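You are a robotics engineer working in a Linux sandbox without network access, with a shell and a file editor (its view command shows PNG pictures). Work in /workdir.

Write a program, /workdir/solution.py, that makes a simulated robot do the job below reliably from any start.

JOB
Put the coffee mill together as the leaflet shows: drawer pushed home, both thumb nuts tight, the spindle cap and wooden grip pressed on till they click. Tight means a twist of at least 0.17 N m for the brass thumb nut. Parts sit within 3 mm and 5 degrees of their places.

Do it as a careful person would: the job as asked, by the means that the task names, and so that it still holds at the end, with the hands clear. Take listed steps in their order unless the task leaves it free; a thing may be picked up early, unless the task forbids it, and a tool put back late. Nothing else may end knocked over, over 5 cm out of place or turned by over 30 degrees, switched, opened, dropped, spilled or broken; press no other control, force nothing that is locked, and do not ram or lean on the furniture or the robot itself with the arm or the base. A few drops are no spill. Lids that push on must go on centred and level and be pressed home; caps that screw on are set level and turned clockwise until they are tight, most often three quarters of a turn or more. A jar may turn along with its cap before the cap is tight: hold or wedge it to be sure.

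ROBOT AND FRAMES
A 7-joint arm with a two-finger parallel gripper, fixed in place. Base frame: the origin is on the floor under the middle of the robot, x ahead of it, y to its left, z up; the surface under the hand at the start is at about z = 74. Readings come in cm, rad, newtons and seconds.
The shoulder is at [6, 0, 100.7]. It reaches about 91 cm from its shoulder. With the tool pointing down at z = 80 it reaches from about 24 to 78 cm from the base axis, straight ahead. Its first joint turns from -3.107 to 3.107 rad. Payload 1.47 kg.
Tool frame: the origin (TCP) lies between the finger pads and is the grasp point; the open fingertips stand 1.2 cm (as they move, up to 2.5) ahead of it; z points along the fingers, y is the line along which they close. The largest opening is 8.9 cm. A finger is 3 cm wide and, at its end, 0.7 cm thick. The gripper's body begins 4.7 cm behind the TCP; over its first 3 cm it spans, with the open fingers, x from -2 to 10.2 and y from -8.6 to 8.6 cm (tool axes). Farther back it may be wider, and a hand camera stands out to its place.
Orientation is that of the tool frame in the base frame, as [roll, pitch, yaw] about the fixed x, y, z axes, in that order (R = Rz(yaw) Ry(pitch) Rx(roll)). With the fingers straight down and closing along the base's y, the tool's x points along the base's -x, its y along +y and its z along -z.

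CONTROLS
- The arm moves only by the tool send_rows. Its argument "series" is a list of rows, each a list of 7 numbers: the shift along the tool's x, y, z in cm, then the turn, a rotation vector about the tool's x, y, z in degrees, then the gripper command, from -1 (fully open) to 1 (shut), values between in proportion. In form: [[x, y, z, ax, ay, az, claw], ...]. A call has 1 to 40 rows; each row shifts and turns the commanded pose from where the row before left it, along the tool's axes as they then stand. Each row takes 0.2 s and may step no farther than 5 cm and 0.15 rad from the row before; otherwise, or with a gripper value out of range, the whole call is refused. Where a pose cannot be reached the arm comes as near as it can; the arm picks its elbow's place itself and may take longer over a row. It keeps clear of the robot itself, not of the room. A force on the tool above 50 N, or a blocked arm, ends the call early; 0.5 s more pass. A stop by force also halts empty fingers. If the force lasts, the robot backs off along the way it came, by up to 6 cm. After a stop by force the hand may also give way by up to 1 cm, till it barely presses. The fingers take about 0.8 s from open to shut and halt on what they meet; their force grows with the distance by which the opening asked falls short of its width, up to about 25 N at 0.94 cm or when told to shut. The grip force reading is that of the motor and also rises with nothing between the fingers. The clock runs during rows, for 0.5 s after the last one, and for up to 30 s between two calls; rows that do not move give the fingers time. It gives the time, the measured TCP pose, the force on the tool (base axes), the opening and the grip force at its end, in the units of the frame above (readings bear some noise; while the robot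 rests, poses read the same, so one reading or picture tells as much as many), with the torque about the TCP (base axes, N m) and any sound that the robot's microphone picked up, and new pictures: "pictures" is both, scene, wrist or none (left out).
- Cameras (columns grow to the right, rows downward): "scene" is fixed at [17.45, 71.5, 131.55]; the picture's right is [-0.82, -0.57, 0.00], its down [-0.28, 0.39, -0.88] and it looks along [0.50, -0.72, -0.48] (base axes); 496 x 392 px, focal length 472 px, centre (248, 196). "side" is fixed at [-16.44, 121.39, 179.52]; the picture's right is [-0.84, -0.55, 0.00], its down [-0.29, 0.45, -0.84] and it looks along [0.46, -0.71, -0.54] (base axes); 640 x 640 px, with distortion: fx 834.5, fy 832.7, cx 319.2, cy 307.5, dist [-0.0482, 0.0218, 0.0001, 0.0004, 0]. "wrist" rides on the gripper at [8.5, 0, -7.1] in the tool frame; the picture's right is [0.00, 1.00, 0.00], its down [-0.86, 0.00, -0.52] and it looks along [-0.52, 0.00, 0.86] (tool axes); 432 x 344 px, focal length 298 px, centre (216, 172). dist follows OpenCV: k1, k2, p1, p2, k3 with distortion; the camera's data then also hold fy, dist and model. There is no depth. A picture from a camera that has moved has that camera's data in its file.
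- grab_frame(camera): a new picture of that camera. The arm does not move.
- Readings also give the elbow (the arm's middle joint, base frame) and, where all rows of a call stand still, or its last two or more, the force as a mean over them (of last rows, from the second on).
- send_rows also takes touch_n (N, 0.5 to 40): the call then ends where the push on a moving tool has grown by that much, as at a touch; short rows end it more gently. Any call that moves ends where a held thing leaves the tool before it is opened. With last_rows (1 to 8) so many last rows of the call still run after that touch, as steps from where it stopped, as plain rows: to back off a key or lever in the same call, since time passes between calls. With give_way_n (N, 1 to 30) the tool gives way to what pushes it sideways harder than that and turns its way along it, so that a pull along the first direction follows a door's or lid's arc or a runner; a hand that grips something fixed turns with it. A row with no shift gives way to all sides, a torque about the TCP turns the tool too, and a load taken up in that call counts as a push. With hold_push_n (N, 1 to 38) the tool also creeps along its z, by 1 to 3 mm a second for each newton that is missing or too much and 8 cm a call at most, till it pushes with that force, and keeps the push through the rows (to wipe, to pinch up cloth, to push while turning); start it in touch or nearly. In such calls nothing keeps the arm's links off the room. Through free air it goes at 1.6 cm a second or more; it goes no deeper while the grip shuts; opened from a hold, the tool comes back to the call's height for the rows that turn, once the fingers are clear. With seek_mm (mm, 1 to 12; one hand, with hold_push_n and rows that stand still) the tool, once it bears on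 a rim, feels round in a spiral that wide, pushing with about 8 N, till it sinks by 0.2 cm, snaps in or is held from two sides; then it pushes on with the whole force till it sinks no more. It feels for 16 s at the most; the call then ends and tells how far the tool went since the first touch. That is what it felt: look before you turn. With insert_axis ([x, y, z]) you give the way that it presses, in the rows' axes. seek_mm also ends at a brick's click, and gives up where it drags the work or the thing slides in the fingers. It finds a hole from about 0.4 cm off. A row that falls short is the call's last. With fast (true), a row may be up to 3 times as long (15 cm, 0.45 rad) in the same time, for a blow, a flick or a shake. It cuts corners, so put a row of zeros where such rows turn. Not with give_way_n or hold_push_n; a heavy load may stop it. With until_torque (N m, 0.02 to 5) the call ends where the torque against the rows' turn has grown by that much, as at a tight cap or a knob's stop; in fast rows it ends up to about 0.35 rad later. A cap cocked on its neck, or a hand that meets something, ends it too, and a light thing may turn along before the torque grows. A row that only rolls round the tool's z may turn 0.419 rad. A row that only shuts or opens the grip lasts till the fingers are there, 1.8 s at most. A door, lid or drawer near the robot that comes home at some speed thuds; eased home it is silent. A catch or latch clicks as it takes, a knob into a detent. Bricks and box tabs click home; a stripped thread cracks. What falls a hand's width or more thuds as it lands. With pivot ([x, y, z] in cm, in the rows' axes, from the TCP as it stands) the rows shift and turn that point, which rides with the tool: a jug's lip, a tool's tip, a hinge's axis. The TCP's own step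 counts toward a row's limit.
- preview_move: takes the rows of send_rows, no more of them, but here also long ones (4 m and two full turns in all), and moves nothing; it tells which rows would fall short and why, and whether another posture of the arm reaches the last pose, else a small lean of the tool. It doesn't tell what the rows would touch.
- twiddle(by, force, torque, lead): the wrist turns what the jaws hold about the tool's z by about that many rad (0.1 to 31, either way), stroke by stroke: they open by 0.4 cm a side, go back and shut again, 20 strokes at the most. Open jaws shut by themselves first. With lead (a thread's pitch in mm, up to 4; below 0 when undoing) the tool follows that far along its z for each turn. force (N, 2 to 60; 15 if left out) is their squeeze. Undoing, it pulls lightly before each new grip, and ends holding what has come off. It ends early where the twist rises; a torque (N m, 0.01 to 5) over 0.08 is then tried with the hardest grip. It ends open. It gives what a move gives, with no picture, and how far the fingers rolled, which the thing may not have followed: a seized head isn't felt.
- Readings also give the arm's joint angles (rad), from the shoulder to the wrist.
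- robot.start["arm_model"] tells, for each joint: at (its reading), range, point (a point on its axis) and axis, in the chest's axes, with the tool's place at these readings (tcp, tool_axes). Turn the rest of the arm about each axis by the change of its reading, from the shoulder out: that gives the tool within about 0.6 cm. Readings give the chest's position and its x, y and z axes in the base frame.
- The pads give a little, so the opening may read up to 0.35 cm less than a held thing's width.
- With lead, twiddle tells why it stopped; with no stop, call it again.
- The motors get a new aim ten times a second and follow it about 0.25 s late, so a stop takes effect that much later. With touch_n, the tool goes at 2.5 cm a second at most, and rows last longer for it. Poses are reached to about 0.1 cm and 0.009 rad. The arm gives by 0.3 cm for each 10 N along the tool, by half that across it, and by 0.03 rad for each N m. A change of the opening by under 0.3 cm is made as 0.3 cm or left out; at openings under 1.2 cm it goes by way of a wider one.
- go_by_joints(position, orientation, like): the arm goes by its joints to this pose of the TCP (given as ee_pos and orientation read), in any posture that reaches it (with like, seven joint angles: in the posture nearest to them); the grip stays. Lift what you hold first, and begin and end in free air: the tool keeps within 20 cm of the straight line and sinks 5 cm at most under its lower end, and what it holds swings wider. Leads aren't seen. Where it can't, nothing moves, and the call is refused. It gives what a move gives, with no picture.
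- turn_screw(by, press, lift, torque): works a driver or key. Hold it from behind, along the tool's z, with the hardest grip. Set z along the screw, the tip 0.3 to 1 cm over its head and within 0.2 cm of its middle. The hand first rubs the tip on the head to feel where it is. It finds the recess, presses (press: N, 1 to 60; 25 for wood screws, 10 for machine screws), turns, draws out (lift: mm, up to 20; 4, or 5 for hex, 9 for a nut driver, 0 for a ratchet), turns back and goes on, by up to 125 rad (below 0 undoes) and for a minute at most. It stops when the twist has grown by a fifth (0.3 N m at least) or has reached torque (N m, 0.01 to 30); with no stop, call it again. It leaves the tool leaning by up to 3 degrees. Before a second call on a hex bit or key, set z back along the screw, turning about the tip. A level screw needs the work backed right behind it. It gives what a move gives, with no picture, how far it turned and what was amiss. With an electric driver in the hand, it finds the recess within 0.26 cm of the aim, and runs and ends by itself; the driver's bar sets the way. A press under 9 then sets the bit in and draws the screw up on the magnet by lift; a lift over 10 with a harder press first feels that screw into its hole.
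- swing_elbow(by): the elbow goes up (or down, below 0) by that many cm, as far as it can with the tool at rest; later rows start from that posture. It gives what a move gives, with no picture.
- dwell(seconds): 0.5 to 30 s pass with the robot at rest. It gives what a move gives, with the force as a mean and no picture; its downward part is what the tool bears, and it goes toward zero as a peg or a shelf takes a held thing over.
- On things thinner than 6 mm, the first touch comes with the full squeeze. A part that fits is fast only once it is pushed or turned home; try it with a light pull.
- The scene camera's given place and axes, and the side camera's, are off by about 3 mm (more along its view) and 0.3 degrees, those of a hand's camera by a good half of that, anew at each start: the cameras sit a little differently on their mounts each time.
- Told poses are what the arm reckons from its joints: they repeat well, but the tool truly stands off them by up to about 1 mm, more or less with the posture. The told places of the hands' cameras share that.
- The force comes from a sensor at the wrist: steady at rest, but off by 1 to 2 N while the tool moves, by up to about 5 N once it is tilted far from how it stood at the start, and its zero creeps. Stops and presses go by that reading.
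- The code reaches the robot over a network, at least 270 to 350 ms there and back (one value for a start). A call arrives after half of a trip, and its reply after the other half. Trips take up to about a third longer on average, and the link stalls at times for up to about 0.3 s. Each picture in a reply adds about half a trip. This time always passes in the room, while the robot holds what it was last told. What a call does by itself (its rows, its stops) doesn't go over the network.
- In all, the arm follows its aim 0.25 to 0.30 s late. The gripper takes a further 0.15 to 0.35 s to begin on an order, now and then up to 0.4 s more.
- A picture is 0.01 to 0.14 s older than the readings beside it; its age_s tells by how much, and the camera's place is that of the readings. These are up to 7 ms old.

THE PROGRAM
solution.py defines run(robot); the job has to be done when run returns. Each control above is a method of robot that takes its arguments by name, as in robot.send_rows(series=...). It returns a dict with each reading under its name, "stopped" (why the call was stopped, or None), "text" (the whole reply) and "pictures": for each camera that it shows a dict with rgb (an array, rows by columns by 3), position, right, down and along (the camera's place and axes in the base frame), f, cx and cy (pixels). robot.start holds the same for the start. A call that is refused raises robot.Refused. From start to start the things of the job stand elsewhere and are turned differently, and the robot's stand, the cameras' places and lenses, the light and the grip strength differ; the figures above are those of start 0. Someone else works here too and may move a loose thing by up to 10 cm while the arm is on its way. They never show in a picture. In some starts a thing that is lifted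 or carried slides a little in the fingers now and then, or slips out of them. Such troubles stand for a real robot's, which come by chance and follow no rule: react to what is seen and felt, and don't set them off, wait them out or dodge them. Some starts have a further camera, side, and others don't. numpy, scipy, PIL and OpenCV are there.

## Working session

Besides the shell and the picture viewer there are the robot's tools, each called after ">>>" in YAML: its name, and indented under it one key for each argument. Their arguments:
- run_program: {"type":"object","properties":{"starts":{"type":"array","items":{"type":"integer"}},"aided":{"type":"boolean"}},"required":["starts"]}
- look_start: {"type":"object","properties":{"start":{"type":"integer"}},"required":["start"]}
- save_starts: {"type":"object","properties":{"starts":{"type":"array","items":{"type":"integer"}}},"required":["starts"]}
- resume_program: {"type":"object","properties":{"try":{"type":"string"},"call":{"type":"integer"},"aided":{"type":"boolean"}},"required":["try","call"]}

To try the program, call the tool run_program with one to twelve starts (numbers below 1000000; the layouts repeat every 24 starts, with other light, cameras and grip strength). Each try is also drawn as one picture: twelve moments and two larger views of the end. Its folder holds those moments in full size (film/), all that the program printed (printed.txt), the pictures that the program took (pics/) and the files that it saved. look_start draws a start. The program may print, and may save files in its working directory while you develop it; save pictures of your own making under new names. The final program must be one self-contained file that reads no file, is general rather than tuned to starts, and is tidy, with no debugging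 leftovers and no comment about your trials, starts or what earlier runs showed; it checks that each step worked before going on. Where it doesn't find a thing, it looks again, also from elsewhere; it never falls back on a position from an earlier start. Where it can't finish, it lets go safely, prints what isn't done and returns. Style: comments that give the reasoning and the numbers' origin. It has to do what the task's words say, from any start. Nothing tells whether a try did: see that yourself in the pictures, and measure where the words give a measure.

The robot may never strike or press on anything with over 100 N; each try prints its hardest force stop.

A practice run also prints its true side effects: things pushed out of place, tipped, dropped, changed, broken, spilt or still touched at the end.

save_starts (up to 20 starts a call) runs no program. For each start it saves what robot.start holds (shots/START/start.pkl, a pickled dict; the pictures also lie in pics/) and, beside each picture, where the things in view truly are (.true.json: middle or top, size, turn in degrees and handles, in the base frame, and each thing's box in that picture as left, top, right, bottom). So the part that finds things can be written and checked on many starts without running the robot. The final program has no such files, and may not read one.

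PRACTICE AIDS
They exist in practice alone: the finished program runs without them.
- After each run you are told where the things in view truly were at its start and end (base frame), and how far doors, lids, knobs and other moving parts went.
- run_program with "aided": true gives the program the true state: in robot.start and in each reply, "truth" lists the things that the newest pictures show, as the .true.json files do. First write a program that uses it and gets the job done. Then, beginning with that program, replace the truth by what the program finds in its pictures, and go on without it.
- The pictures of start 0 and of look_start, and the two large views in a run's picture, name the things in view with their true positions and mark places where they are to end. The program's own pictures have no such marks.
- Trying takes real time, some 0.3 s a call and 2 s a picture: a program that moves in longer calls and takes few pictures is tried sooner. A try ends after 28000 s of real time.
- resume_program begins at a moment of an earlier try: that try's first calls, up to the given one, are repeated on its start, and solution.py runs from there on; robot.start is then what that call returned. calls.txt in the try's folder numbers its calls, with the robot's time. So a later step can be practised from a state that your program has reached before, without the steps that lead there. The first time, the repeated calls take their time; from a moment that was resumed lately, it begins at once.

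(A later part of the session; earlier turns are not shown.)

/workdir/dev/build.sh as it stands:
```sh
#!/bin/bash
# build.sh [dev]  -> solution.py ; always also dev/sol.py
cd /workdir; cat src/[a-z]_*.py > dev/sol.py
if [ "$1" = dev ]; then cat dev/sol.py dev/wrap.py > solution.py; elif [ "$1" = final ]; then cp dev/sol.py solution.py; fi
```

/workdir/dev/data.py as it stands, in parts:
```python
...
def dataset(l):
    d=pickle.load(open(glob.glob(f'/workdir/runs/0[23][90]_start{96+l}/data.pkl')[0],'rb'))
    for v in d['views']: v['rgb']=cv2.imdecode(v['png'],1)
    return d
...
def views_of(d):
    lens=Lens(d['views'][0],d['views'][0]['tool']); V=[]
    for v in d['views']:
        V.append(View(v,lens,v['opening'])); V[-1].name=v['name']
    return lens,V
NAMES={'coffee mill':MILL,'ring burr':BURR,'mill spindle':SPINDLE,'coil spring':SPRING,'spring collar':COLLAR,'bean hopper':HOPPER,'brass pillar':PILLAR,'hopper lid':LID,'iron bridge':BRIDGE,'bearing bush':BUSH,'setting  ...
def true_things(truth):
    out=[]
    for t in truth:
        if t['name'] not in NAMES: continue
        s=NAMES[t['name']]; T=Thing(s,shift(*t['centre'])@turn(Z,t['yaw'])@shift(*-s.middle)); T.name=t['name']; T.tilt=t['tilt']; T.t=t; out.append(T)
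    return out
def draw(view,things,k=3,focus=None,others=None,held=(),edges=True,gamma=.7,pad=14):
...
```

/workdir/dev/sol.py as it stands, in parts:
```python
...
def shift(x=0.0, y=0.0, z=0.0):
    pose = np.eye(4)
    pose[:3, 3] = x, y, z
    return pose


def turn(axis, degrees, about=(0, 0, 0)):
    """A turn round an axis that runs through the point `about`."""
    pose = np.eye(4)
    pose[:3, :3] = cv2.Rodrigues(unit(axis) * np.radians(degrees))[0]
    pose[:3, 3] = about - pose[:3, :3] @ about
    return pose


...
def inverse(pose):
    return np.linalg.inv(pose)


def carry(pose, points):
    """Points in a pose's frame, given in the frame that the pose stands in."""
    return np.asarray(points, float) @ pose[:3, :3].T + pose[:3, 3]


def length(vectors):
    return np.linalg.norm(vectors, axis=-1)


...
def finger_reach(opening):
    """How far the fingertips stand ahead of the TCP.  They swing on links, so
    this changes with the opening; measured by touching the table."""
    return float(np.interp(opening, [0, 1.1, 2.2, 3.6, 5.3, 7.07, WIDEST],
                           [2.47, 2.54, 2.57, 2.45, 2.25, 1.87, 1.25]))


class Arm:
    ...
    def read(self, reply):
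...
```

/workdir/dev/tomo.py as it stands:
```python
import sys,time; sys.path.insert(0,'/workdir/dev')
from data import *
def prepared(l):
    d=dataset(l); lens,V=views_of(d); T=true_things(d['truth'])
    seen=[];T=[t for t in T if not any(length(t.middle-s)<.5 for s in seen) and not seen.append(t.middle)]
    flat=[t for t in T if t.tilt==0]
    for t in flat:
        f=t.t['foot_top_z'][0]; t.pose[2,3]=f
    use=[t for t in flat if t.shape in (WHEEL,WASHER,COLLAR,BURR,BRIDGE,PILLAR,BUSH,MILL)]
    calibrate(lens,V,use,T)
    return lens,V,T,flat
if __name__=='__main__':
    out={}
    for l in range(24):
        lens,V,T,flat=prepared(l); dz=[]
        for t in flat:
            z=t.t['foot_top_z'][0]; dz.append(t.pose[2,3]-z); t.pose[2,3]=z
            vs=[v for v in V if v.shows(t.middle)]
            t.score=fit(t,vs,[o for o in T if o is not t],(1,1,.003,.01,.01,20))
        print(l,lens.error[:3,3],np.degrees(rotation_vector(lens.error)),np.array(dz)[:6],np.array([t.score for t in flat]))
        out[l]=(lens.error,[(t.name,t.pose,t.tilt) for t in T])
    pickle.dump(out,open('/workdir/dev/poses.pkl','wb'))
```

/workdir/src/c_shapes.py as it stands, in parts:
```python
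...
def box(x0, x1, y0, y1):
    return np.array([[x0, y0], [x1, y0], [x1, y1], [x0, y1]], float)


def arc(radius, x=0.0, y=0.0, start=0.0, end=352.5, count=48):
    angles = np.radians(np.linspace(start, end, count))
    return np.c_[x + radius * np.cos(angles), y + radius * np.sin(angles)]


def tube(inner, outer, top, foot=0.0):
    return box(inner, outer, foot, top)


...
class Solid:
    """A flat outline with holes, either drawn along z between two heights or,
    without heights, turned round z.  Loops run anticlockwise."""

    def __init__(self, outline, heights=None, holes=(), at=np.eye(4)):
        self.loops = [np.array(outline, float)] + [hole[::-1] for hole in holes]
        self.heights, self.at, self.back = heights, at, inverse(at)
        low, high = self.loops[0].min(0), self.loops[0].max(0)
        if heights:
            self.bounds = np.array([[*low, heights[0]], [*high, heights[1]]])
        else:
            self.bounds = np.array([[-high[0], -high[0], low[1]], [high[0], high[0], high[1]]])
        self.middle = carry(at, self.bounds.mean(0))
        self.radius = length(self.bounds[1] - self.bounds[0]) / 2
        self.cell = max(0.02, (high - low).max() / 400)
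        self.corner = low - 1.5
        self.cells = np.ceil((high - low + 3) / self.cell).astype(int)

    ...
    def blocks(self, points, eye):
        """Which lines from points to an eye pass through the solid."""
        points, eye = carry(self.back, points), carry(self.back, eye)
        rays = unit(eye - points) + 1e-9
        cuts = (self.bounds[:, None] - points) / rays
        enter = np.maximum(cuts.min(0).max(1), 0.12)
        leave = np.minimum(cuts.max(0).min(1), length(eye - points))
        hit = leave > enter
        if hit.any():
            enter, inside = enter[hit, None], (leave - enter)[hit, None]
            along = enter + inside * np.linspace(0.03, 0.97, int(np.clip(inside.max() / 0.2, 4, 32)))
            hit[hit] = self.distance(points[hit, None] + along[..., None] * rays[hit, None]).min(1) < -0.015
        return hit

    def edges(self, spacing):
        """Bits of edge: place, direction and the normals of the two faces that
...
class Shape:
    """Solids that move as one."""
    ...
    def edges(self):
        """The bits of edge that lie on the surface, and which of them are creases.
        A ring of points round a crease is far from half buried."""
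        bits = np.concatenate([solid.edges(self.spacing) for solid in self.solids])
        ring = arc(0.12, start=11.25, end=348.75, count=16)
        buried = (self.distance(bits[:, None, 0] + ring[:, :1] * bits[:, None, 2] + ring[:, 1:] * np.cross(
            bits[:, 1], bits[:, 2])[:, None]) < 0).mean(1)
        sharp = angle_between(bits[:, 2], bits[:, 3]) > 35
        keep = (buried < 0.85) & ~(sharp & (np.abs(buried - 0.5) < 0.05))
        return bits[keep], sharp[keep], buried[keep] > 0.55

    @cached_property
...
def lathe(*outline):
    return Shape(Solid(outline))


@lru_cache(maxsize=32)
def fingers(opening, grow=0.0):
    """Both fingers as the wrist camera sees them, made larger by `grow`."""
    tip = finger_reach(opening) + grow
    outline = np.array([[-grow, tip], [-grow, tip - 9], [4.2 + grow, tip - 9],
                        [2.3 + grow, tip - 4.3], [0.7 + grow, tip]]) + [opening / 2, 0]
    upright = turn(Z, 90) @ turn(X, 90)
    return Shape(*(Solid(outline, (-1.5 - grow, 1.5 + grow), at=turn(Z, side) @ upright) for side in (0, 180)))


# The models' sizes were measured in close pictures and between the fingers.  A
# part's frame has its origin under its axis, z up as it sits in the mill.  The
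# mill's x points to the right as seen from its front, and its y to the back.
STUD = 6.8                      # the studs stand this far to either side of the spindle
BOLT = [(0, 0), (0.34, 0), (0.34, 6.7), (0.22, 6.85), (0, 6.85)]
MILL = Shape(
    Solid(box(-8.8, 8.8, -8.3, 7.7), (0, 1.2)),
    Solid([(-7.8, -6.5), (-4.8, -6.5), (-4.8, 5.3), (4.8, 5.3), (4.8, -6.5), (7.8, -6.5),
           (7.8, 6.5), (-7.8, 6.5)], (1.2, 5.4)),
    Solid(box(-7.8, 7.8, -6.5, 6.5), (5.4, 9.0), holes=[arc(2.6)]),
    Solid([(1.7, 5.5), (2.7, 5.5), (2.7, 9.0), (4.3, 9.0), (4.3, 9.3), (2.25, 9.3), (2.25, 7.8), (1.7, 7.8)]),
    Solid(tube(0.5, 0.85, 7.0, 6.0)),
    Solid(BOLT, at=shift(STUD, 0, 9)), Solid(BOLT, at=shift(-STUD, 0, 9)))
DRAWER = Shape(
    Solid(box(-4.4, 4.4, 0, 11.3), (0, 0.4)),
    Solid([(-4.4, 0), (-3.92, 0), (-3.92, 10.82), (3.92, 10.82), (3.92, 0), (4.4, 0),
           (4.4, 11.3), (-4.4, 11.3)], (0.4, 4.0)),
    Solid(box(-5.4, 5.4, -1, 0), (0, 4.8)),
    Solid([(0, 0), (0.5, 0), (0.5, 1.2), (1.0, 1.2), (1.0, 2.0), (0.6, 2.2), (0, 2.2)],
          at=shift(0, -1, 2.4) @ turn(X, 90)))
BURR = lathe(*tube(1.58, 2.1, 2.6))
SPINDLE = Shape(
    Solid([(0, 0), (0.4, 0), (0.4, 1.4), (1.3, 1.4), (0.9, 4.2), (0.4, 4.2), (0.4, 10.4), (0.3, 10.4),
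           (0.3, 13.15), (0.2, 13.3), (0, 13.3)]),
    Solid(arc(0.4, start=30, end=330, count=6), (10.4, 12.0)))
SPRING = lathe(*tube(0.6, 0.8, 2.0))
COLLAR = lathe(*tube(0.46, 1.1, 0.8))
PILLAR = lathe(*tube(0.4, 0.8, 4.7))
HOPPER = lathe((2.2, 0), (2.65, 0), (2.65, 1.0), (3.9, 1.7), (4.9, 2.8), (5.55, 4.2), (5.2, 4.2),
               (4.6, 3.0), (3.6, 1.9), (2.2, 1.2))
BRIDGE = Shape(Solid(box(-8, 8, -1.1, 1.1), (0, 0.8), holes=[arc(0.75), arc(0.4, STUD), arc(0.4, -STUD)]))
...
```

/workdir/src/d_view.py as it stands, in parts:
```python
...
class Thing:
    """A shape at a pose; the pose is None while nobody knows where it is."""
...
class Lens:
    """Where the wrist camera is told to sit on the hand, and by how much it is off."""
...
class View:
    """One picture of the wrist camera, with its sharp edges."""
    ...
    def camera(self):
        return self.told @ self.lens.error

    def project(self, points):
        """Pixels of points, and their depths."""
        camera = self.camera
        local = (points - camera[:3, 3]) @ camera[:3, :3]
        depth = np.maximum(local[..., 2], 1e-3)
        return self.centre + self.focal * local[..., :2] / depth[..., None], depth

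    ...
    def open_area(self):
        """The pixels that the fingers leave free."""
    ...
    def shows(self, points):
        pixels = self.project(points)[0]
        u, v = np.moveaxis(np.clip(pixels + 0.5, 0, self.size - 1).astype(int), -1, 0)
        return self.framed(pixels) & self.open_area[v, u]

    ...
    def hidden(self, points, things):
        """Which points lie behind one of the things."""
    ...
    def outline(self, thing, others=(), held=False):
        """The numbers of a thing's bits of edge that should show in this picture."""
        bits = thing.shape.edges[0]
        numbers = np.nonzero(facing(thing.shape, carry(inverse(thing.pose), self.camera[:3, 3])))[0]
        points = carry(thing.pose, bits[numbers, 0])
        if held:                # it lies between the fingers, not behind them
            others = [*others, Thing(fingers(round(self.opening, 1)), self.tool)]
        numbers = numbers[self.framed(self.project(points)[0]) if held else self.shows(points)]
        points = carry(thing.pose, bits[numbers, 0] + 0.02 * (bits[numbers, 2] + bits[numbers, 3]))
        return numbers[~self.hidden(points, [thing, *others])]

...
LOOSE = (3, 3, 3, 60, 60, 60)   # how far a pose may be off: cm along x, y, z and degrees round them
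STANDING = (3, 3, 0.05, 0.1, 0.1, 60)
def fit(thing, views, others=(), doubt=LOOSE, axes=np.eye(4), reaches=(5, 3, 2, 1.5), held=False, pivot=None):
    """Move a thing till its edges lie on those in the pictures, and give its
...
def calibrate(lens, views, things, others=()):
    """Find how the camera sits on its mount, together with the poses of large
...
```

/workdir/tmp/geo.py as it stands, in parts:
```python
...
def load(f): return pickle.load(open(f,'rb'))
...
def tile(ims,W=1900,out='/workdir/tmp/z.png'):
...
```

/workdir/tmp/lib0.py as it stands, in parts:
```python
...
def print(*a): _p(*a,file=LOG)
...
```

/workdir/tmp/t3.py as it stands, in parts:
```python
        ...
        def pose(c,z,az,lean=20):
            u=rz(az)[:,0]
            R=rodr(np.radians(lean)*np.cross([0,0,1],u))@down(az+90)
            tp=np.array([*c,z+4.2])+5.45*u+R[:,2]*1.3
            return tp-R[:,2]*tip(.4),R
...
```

View /workdir/tmp/z.png

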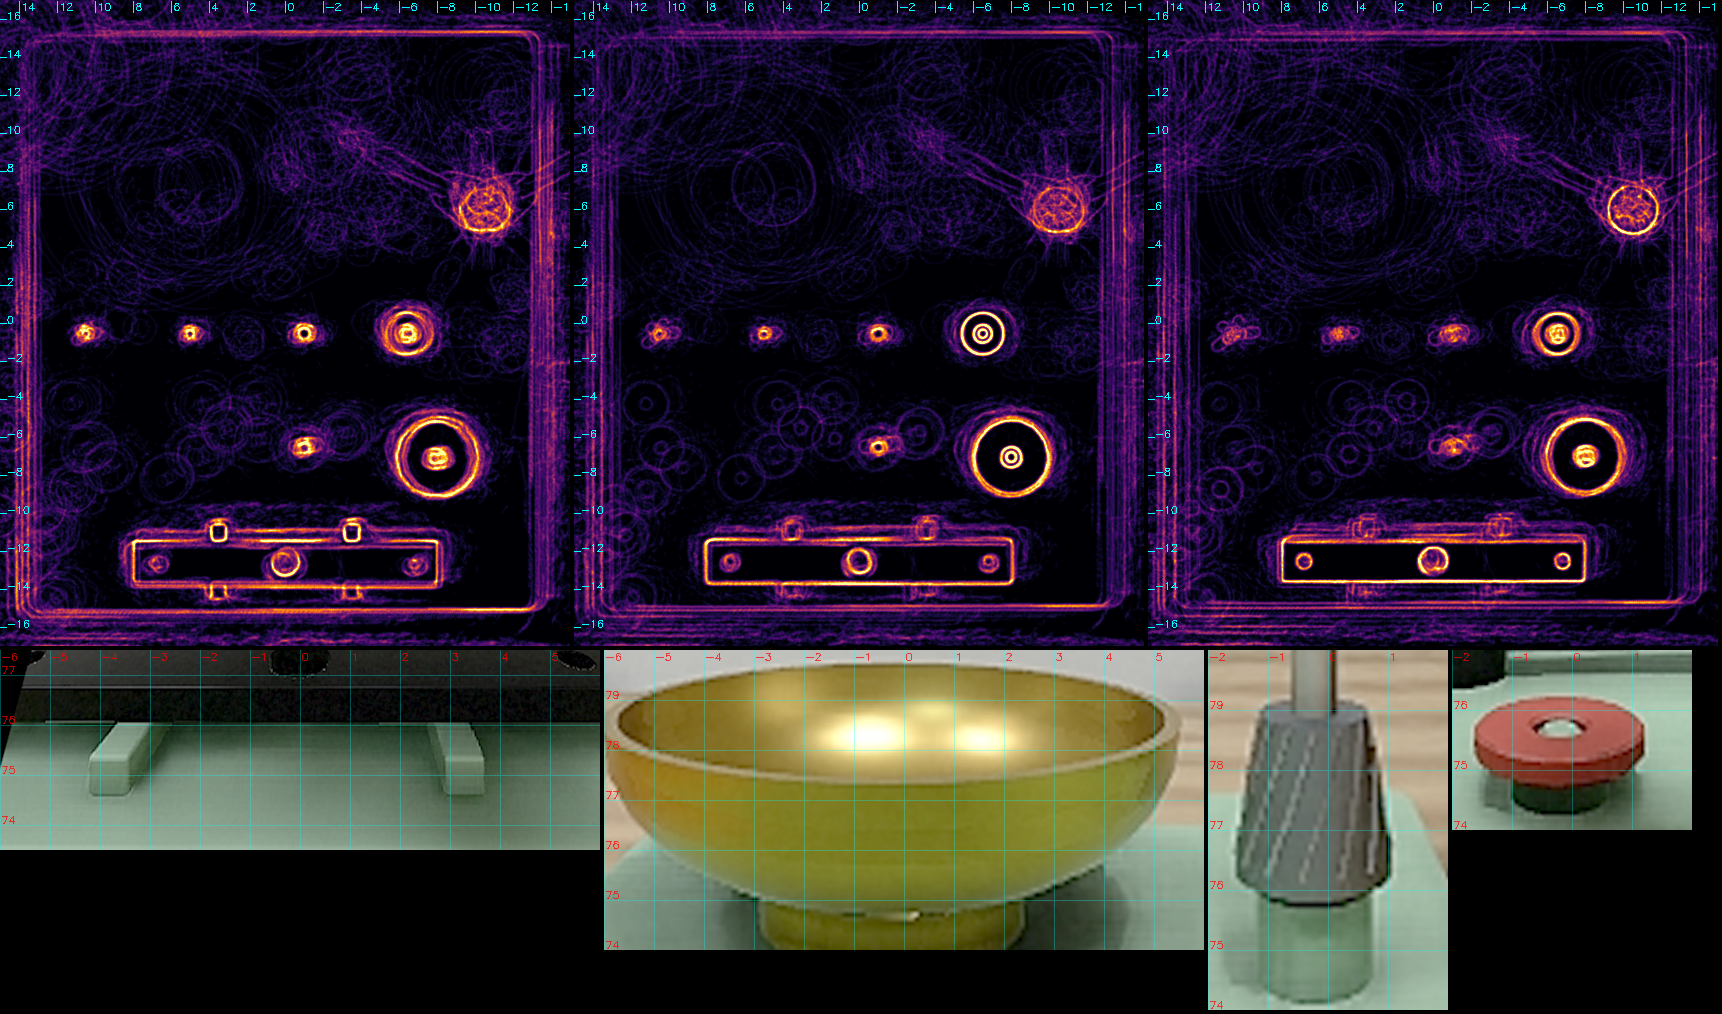

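```bash
cd /workdir; python3 - <<'EOF'
s=open('src/c_shapes.py').read()
a=s.index("@lru_cache(maxsize=32)")
s=s[:a]+'''@lru_cache(maxsize=32)
def fingers(opening, grow=0.0):
    """Both fingers as the wrist camera sees them, made larger by `grow`."""
    tip = finger_reach(opening) + grow
    outline = np.array([[-grow, tip], [-grow, tip - 9], [3.0 + grow, tip - 9],
                        [1.2 + grow, tip - 4.3], [0.7 + grow, tip]]) + [opening / 2, 0]
    upright = turn(Z, 90) @ turn(X, 90)
    return Shape(*(Solid(outline, (-1.4 - grow, 1.4 + grow), at=turn(Z, side) @ upright) for side in (0, 180)))


def post(x, y, radius, top, foot=0.0, dark=False):
    return Solid(tube(0, radius, top, foot), at=shift(x, y), dark=dark)


# The models' sizes were measured in close pictures and between the fingers.  A
# part's frame has its origin under its axis, z up as it sits in the mill.  The
# mill's x points to the right as seen from its front, and its y to the back.
STUD = 6.8                      # the studs stand this far to either side of the spindle
BOLT = [(0, 9), (0.3, 9), (0.3, 14.2), (0.35, 14.3), (0.35, 15.7), (0.2, 15.9), (0, 15.9)]
MILL = Shape(
    Solid(box(-8.8, 8.8, -8.25, 7.75), (0, 1.15)),
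    Solid([(-7.8, -6.5), (-4.8, -6.5), (-4.8, 5.3), (4.8, 5.3), (4.8, -6.5), (7.8, -6.5),
           (7.8, 6.5), (-7.8, 6.5)], (1.15, 5.4)),
    Solid(box(-7.8, 7.8, -6.5, 6.5), (5.4, 9.0), holes=[arc(2.6)]),
    Solid(tube(2.3, 4.3, 9.3, 9.0)),
    Solid([(1.7, 5.5), (2.9, 5.5), (2.9, 9.1), (2.3, 9.1), (2.3, 7.8), (1.7, 7.8)], dark=True),
    Solid(tube(0.52, 0.82, 7.6, 6.0)),
    Solid(BOLT, at=shift(STUD)), Solid(BOLT, at=shift(-STUD)))
DRAWER = Shape(
    Solid(box(-4.4, 4.4, 0, 11.3), (0, 0.4)),
    Solid([(-4.4, 0), (-3.92, 0), (-3.92, 10.82), (3.92, 10.82), (3.92, 0), (4.4, 0),
           (4.4, 11.3), (-4.4, 11.3)], (0.4, 4.0)),
    Solid(box(-5.3, 5.3, -1, 0), (0.05, 4.8)),
    Solid([(0, 0), (0.5, 0), (0.5, 1.2), (1.0, 1.2), (1.0, 2.0), (0.6, 2.2), (0, 2.2)],
          at=shift(0, -1, 2.4) @ turn(X, 90)))
BURR = lathe(*tube(1.52, 2.1, 2.6))
SPINDLE = Shape(
    Solid([(0, 0), (0.4, 0), (0.4, 1.45), (1.0, 1.45), (1.3, 1.8), (0.9, 4.35), (0.4, 4.35), (0.4, 10.4),
           (0.3, 10.4), (0.3, 13.15), (0.2, 13.3), (0, 13.3)]),
    Solid(arc(0.4, start=30, end=330, count=6), (10.4, 12.0)))
SPRING = lathe(*tube(0.54, 0.82, 1.95))
COLLAR = lathe(*tube(0.46, 1.1, 0.8))
PILLAR = lathe(*tube(0.37, 0.8, 4.7))
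HOPPER = lathe((2.15, 0), (2.65, 0), (2.65, 1.0), (3.4, 1.25), (4.1, 1.7), (4.7, 2.3), (5.2, 3.1), (5.57, 4.22),
               (5.22, 4.22), (4.85, 3.2), (4.4, 2.5), (3.8, 1.9), (3.1, 1.45), (2.15, 1.12))
BRIDGE = Shape(Solid(box(-8, 8, -1.1, 1.1), (0, 0.8), holes=[arc(0.73), arc(0.38, STUD), arc(0.38, -STUD)]))
BUSH = lathe((0.42, 0), (0.65, 0), (0.65, 0.8), (1.2, 0.8), (1.2, 1.5), (0.42, 1.5))
NUT = lathe((0.33, 0), (0.7, 0), (0.7, 0.4), (1.22, 0.4), (1.22, 1.4), (0.33, 1.4))
KNOB = 3.35                     # from the middle of a lid's round edge to its knob
LID = Shape(
    Solid(arc(5.55, 0, 0, 12.3, 167.7, 24), (0.35, 0.72)),
    Solid(arc(5.1, 0, 0, 15, 165, 24), (0, 0.35)),
    Solid([(0, 0.7), (0.72, 0.7), (0.72, 2.0), (0.45, 2.27), (0, 2.27)], at=shift(0, KNOB)))
WHEEL = lathe(*tube(0.5, 2.0, 0.8))
WASHER = lathe(*tube(0.5, 1.4, 0.4))
THROW = 8.5                     # from the crank's hub to its pin
CRANK = Shape(
    Solid(tube(0.38, 1.2, 1.36)),
    Solid(box(1.0, THROW - 0.5, -0.57, 0.57), (0.55, 1.2)),
    Solid([(0, 0), (0.8, 0), (0.8, 1.3), (0.32, 1.3), (0.32, 3.05), (0.2, 3.2), (0, 3.2)], at=shift(THROW)))
CAP = lathe((0.33, 0), (0.9, 0), (0.9, 1.2), (0.8, 1.48), (0.58, 1.68), (0.3, 1.78), (0, 1.8), (0, 1.2), (0.33, 1.2))
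GRIP = lathe((0.36, 0), (0.95, 0), (0.95, 1.55), (1.38, 2.2), (1.42, 2.8), (1.38, 3.4), (1.0, 3.9), (0.6, 4.0),
             (0, 4.0), (0, 2.4), (0.36, 2.4))

# The parts are laid out on two green boards; the left one has pegs, pedestals
# and two rails.  Green on green shows no edges to speak of.
BOARD = 0.8
SLAB = Solid(np.concatenate([arc(0.8, x * 14.7, y * 12.7, a, a + 90, 5) for x, y, a in
                             ((1, 1, 0), (-1, 1, 90), (-1, -1, 180), (1, -1, 270))]), (0, BOARD))
LEFT_BOARD = Shape(
    SLAB, post(6, -10.5, 0.95, 2.2, dark=True), post(-0.5, -6.5, 0.7, 1.4, dark=True), post(-7, -8, 1.0, 1.4, dark=True),
    *(post(x, y, 0.32, 1.9, dark=True) for x, y in ((-0.5, 10.5), (-0.5, 5), (-0.5, -1), (-6.5, -1), (-0.5, -6.5), (-7, -8))),
    *(Solid(box(-14.6, -10.4, y - 0.4, y + 0.4), (0, 1.6), dark=True) for y in (-3.5, 3.5)))
RIGHT_BOARD = Shape(SLAB, post(-11.5, 9, 0.8, 1.5, dark=True), post(-11.5, 9, 0.32, 1.85, dark=True))
'''
s=s.replace('''    without heights, turned round z.  Loops run anticlockwise."""

    def __init__(self, outline, heights=None, holes=(), at=np.eye(4)):''','''    without heights, turned round z.  Loops run anticlockwise.  A dark solid
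    takes up room but shows no edges."""

    def __init__(self, outline, heights=None, holes=(), at=np.eye(4), dark=False):''')
s=s.replace("self.heights, self.at, self.back = heights, at, inverse(at)","self.heights, self.at, self.back, self.dark = heights, at, inverse(at), dark")
s=s.replace('''        bits = np.concatenate([solid.edges(self.spacing) for solid in self.solids])
''','''        bits = np.concatenate([solid.edges(self.spacing) for solid in self.solids if not solid.dark])
''')
s=s.replace('''        return bits[keep], sharp[keep], buried[keep] > 0.55
''','''        bevelled = sharp & (buried < 0.45)      # a bevel of 0.5 mm moves the edge that shows inward
        bits[bevelled, 0] -= 0.02 * (bits[bevelled, 2] + bits[bevelled, 3])
        return bits[keep], sharp[keep], buried[keep] > 0.55
''')
open('src/c_shapes.py','w').write(s)
s=open('src/d_view.py').read()
s=s.replace("bits[numbers, 0] + 0.02 * (bits","bits[numbers, 0] + 0.04 * (bits")
open('src/d_view.py','w').write(s)
EOF
dev/build.sh; cat >> dev/data.py <<'EOF'
def old_views(pattern,lens=None):
    V=[]
    for f in sorted(glob.glob('/workdir/runs/'+pattern)):
        c=pickle.load(open(f,'rb')); T=shift(*c['p']); T[:3,:3]=c['R']
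        lens=lens or Lens(c,T); V.append(View(c,lens,c.get('opening',8.88))); V[-1].name=f.split('/')[-1][:-4]; V[-1].truth=c.get('truth')
    return lens,V
EOF
cat > tmp/a.py <<'EOF'
import sys,time; sys.path.insert(0,'/workdir/dev')
from data import *
lens,V=old_views('004_start13/[sc][v0-9]*.pkl'); _,L=old_views('005_start13/l_*.pkl',lens)
T=true_things(dataset(13)['truth'])
for t in T: t.pose[2,3]=t.t['foot_top_z'][0]
for n,s,p in (('nut',NUT,shift(56.4,40.6,74)),('nut2',NUT,shift(48.3,38.6,74)),('cap',CAP,shift(50.9,-36.5,74.8)),('grip',GRIP,shift(47.6,-43.5,76.2)@turn(Y,90)),('lb',LEFT_BOARD,shift(63.5,21,74)),('rb',RIGHT_BOARD,shift(63.5,-33,74))):
    T.append(Thing(s,p)); T[-1].name=n
calibrate(lens,V+L,[t for t in T if t.shape in (WHEEL,WASHER,COLLAR,BURR,BRIDGE,PILLAR,BUSH,MILL)],T); print(lens.error[:3,3])
ims=[]
for t in T:
    vs=[v for v in V+L if v.shows(t.middle)]; O=[o for o in T if o is not t]
    sc=fit(t,vs,O,LOOSE if t.name=='grip' else STANDING,reaches=(12,8,5,3,2,1.5) if t.name in('grip','cap') else (5,3,2,1.5))
    print(t.name,t.pose[:3,3],t.pose[:3,2],round(sc,2))
    if t.shape in (MILL,DRAWER,SPINDLE,HOPPER,LID,CRANK,NUT,CAP,GRIP) and t.name!='nut2':
        vs=sorted([v for v in vs if v in L],key=lambda v:length(v.camera[:3,3]-t.middle))[:2 if t.shape is not LID else 1]
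        ims+=[draw(v,[t],440 if t.shape.size>5 else 260,t,T,edges=False,pad=6) for v in vs]
im=draw(L[0],[],1,edges=False); cv2.drawContours(im,cv2.findContours(L[0].open_area.astype(np.uint8),1,1)[0],-1,(255,0,255)); ims.append(im)
tile(ims)
EOF
python3 tmp/a.py
```

```text
[-0.22  0.09  0.18]
coffee mill [68.9  -6.4  73.96] [-0.  0.  1.] 0.72
ring burr [73.33 16.72 74.71] [-0.  0.  1.] 0.84
mill spindle [69.53 10.5  74.78] [-0.  0.  1.] 0.76
coil spring [61.94 26.22 74.75] [ 0. -0.  1.] 0.63
spring collar [63.01 14.51 75.31] [-0.  0.  1.] 0.84
bean hopper [72.33 27.83 74.75] [-0. -0.  1.] 0.83
brass pillar [70.65 38.73 73.92] [-0. -0.  1.] 0.82
hopper lid [ 71.76 -26.18  74.76] [-0.01  0.    1.  ] 0.73
brass pillar [73.33  6.61 73.9 ] [-0.  0.  1.] 0.83
hopper lid [ 63.95 -26.18  74.78] [-0.01  0.    1.  ] 0.73
iron bridge [51.01 21.02 75.53] [-0.01  0.    1.  ] 0.81
bearing bush [57.03 20.02 74.69] [-0.  0.  1.] 0.81
setting wheel [56.52 13.02 75.36] [ 0. -0.  1.] 0.73
fibre washer [ 52.03 -23.99  75.47] [-0.  0.  1.] 0.82
crank handle [ 58.54 -22.    74.82] [-0.01  0.01  1.  ] 0.63
mill drawer [ 74.73 -39.5   74.73] [-0. -0.  1.] 0.67
nut [56.31 40.9  73.92] [0. 0. 1.] 0.81
nut2 [48.24 38.84 73.9 ] [-0. -0.  1.] 0.72
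cap [ 51.23 -36.59  74.7 ] [0. 0. 1.] 0.91
grip [ 47.63 -43.44  76.15] [ 1.    0.09 -0.  ] 0.64
lb [63.56 21.03 73.86] [0.01 0.   1.  ] 0.8
rb [ 63.53 -32.99  73.87] [0.01 0.   1.  ] 0.81
```

View /workdir/tmp/z.png

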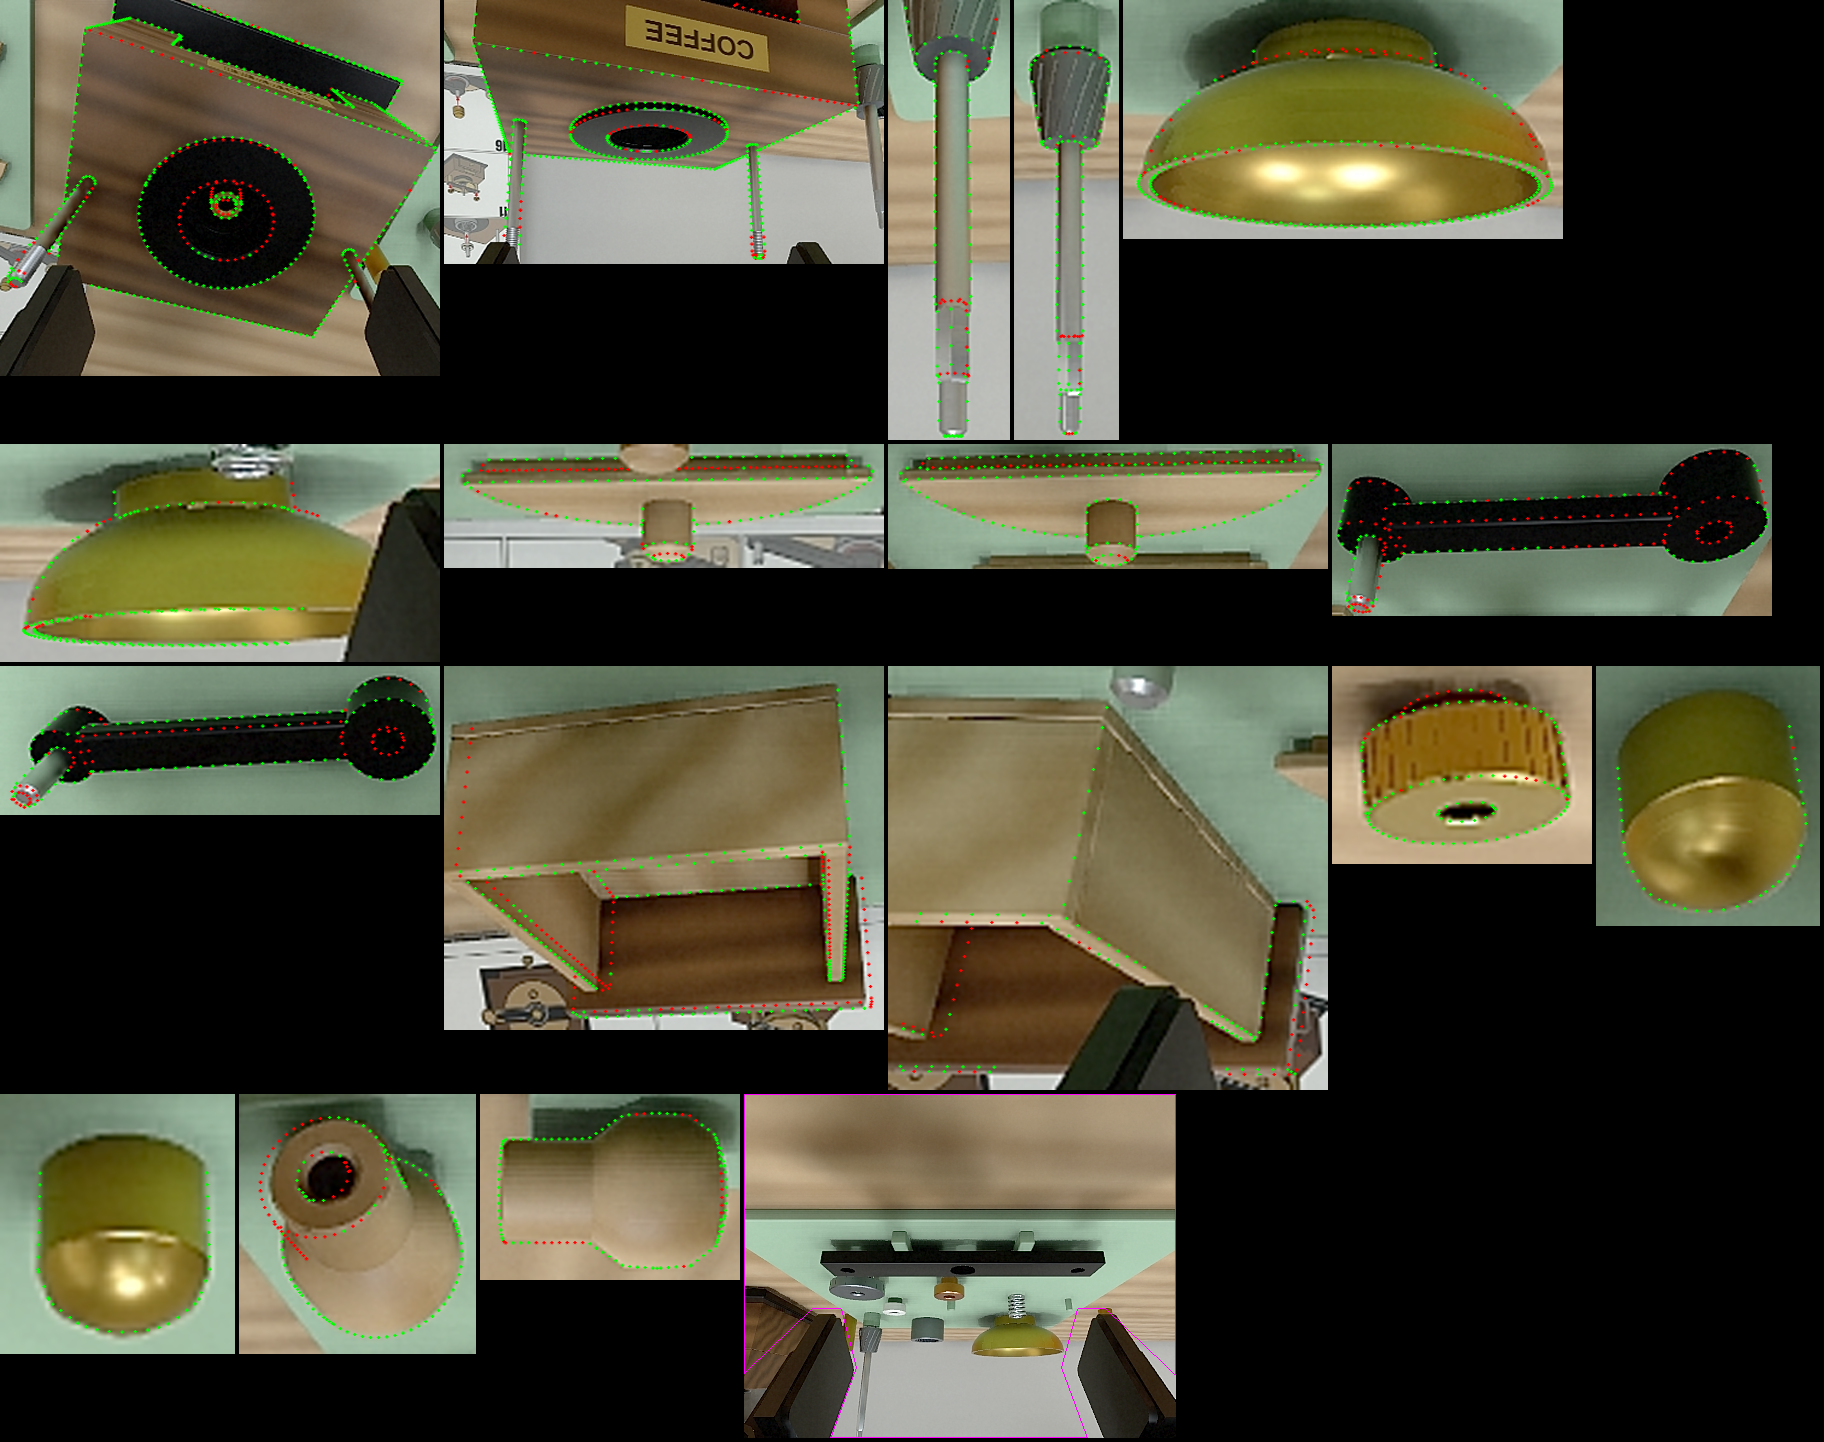

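```bash
cd /workdir; python3 - <<'EOF'
s=open('src/c_shapes.py').read()
s=s.replace('''    Solid(box(-4.4, 4.4, 0, 11.3), (0, 0.4)),
    Solid([(-4.4, 0), (-3.92, 0), (-3.92, 10.82), (3.92, 10.82), (3.92, 0), (4.4, 0),
           (4.4, 11.3), (-4.4, 11.3)], (0.4, 4.0)),
    Solid(box(-5.3, 5.3, -1, 0), (0.05, 4.8)),''','''    Solid(box(-4.62, 4.62, 0, 11.3), (0, 0.4)),
    Solid([(-4.62, 0), (-4.14, 0), (-4.14, 10.82), (4.14, 10.82), (4.14, 0), (4.62, 0),
           (4.62, 11.3), (-4.62, 11.3)], (0.4, 4.0)),
    Solid(box(-5.4, 5.4, -1, 0), (0.05, 4.8)),''')
s=s.replace("(2.65, 1.0), (3.4, 1.25), (4.1, 1.7), (4.7, 2.3), (5.2, 3.1), (5.57, 4.22),","(2.65, 1.1), (3.4, 1.35), (4.15, 1.8), (4.8, 2.4), (5.28, 3.2), (5.57, 4.22),")
s=s.replace("(0.9, 1.2), (0.8, 1.48), (0.58, 1.68), (0.3, 1.78), (0, 1.8)","(0.9, 1.2), (0.68, 1.5), (0.36, 1.73), (0, 1.8)")
s=s.replace("enter = np.maximum(cuts.min(0).max(1), 0.12)","enter = np.maximum(cuts.min(0).max(1), 0.2)")
open('src/c_shapes.py','w').write(s)
EOF
dev/build.sh; python3 dev/tomo.py | cut -c1-200 | tail -3; python3 dev/tomo2.py C 2
cat > tmp/a.py <<'EOF'
import sys,time; sys.path.insert(0,'/workdir/dev')
from data import *
P=pickle.load(open('/workdir/dev/poses.pkl','rb'))
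S={}
def feat(rgb): l=np.log(rgb+8.); return np.stack([l[...,0]-l[...,1],l[...,2]-l[...,1],l.mean(-1)],-1)
tabs=[]
for l in range(24):
    lens,V=views_of(dataset(l)); lens.error=P[l][0]; T=[Thing(NAMES[n],p) for n,p,t in P[l][1]]
    F=[feat(v.rgb[::6,::6])[v.open_area[::6,::6]] for v in V]
    ref=np.median(np.concatenate([f[(f[:,0]>.1)&(f[:,1]<-.1)] for f in F[:18]]),0); tabs.append(ref)
    for v,f in zip(V,F):
        w=f[(f[:,0]>.1)&(f[:,1]<-.1)]; g=f[f[:,0]<-.08]
        S.setdefault('table',[]).append(np.median(w,0)-ref)
        if len(g)>100: S.setdefault('green',[]).append(np.median(g,0)-ref)
    for (n,_,_),t in zip(P[l][1],T):
        for v in V:
            p=carry(t.pose,t.shape.core); p=p[v.shows(p)]; p=p[~v.hidden(p,[o for o in T if o is not t])]
            if len(p)<.7*len(t.shape.core): continue
            u,w=np.round(v.project(p)[0]).astype(int).T
            S.setdefault(n,[]).append(np.median(feat(v.rgb[w,u]),0)-ref)
print(np.percentile(tabs,[0,50,100],axis=0))
ims=[]
for n,a in S.items():
    a=np.array(a); print(f'{n:15s}',len(a),*np.percentile(a,[1,10,50,90,99],axis=0).T)
EOF
python3 tmp/a.py
```

```text
21 [-0.2   0.07 -0.26] [0.1  0.29 0.05] [-0.11  0.02  0.    0.   -0.08 -0.03] [0.66 0.79 0.64 0.65 0.76 0.65 0.76 0.73 0.77 0.72 0.77 0.71 0.71 0.63 0.74]
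22 [-0.17 -0.14 -0.15] [-0.01 -0.15  0.15] [-0.03 -0.03  0.    0.   -0.08  0.  ] [0.74 0.86 0.74 0.79 0.83 0.83 0.85 0.81 0.84 0.81 0.81 0.79 0.85 0.72]
23 [ 0.02  0.03 -0.36] [ 0.17 -0.02 -0.09] [-0.01 -0.05  0.    0.   -0.05 -0.02] [0.75 0.81 0.69 0.78 0.8  0.83 0.78 0.85 0.82 0.73 0.85 0.85 0.8  0.66]
mill drawer x (4.15,3.90):0.71 (4.65,4.00):0.68 (4.80,3.05):0.42 (4.70,3.55):0.42 (4.80,1.05):0.40 (4.70,0.45):0.39 (4.80,2.75):0.39
mill drawer back (10.85,3.95):0.70 (11.30,4.05):0.56 (11.30,0.05):0.42 (11.00,3.25):0.41 (11.50,3.15):0.41 (11.50,2.85):0.40 (11.45,1.65):0.38
mill drawer front (-1.00,4.70):0.59 (-0.15,4.65):0.49 (-0.20,4.45):0.48 (0.00,0.55):0.42 (-1.20,2.40):0.36 (-1.55,1.75):0.36 (-1.30,0.75):0.33
mill drawer ear (5.32,4.73):0.47 (5.45,0.67):0.36 (5.42,4.60):0.35 (5.32,0.10):0.27 (5.17,-0.45):0.26 (5.25,4.43):0.23 (5.42,4.30):0.23
[[ 0.15 -0.39  4.49]
 [ 0.22 -0.29  4.77]
 [ 0.26 -0.23  4.97]]
table           745 [-0.03 -0.01  0.    0.02  0.03] [-0.08 -0.05 -0.    0.03  0.05] [-0.35 -0.22 -0.04  0.15  0.28]
green           689 [-0.43 -0.39 -0.38 -0.37 -0.36] [0.05 0.07 0.08 0.1  0.15] [-0.18 -0.04  0.13  0.26  0.4 ]
coffee mill     177 [-0.05 -0.02  0.06  0.12  0.14] [-0.08 -0.03  0.07  0.16  0.19] [-1.18 -1.03 -0.7  -0.45 -0.31]
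ring burr       184 [-0.51 -0.41 -0.25 -0.18 -0.  ] [-0.06  0.02  0.24  0.3   0.32] [-1.19 -0.99 -0.67 -0.23  0.05]
mill spindle    286 [-0.41 -0.37 -0.29 -0.22 -0.17] [-0.03  0.    0.07  0.16  0.22] [-1.09 -0.84 -0.6  -0.4  -0.27]
coil spring     222 [-0.31 -0.28 -0.23 -0.16 -0.12] [0.13 0.19 0.23 0.27 0.32] [-0.68 -0.38 -0.13  0.13  0.28]
spring collar   266 [-0.23 -0.21 -0.2  -0.19 -0.18] [0.21 0.22 0.24 0.26 0.31] [0.21 0.31 0.57 0.72 0.84]
bean hopper     119 [0.04 0.07 0.11 0.14 0.19] [-1.22 -1.14 -1.01 -0.79 -0.54] [-1.16 -1.09 -0.94 -0.71 -0.43]
brass pillar    401 [-0.24 -0.2   0.01  0.23  0.3 ] [-1.34 -1.09 -0.71 -0.42 -0.31] [-1.26 -1.04 -0.72 -0.46 -0.31]
hopper lid      263 [-0.04 -0.01  0.01  0.04  0.06] [-0.16 -0.12 -0.07 -0.02  0.03] [-0.45 -0.28 -0.01  0.15  0.28]
iron bridge     124 [-0.33 -0.29 -0.23 -0.2  -0.16] [0.23 0.25 0.28 0.31 0.33] [-2.16 -1.94 -1.4  -0.96 -0.76]
bearing bush    171 [-0.07  0.18  0.25  0.37  0.46] [-0.82 -0.64 -0.32 -0.21 -0.01] [-1.18 -0.77 -0.14  0.32  0.67]
setting wheel   238 [-0.3  -0.26 -0.24 -0.22 -0.21] [0.28 0.31 0.32 0.34 0.4 ] [-0.77 -0.26  0.09  0.33  0.47]
fibre washer    133 [0.47 0.51 0.6  0.7  0.8 ] [0.05 0.11 0.16 0.19 0.22] [-0.74 -0.5  -0.2  -0.08  0.01]
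crank handle    136 [-0.31 -0.27 -0.22 -0.18 -0.12] [0.12 0.17 0.23 0.29 0.33] [-2.38 -2.19 -1.74 -1.06 -0.67]
mill drawer     42 [0.03 0.05 0.08 0.13 0.17] [-0.26 -0.23 -0.16 -0.1  -0.06] [-1.13 -0.8  -0.6  -0.44 -0.26]
brass thumb nut 7 [-0.2  -0.17 -0.02  0.05  0.06] [-0.85 -0.82 -0.42 -0.13 -0.  ] [-0.6  -0.57  0.17  0.57  0.64]
```

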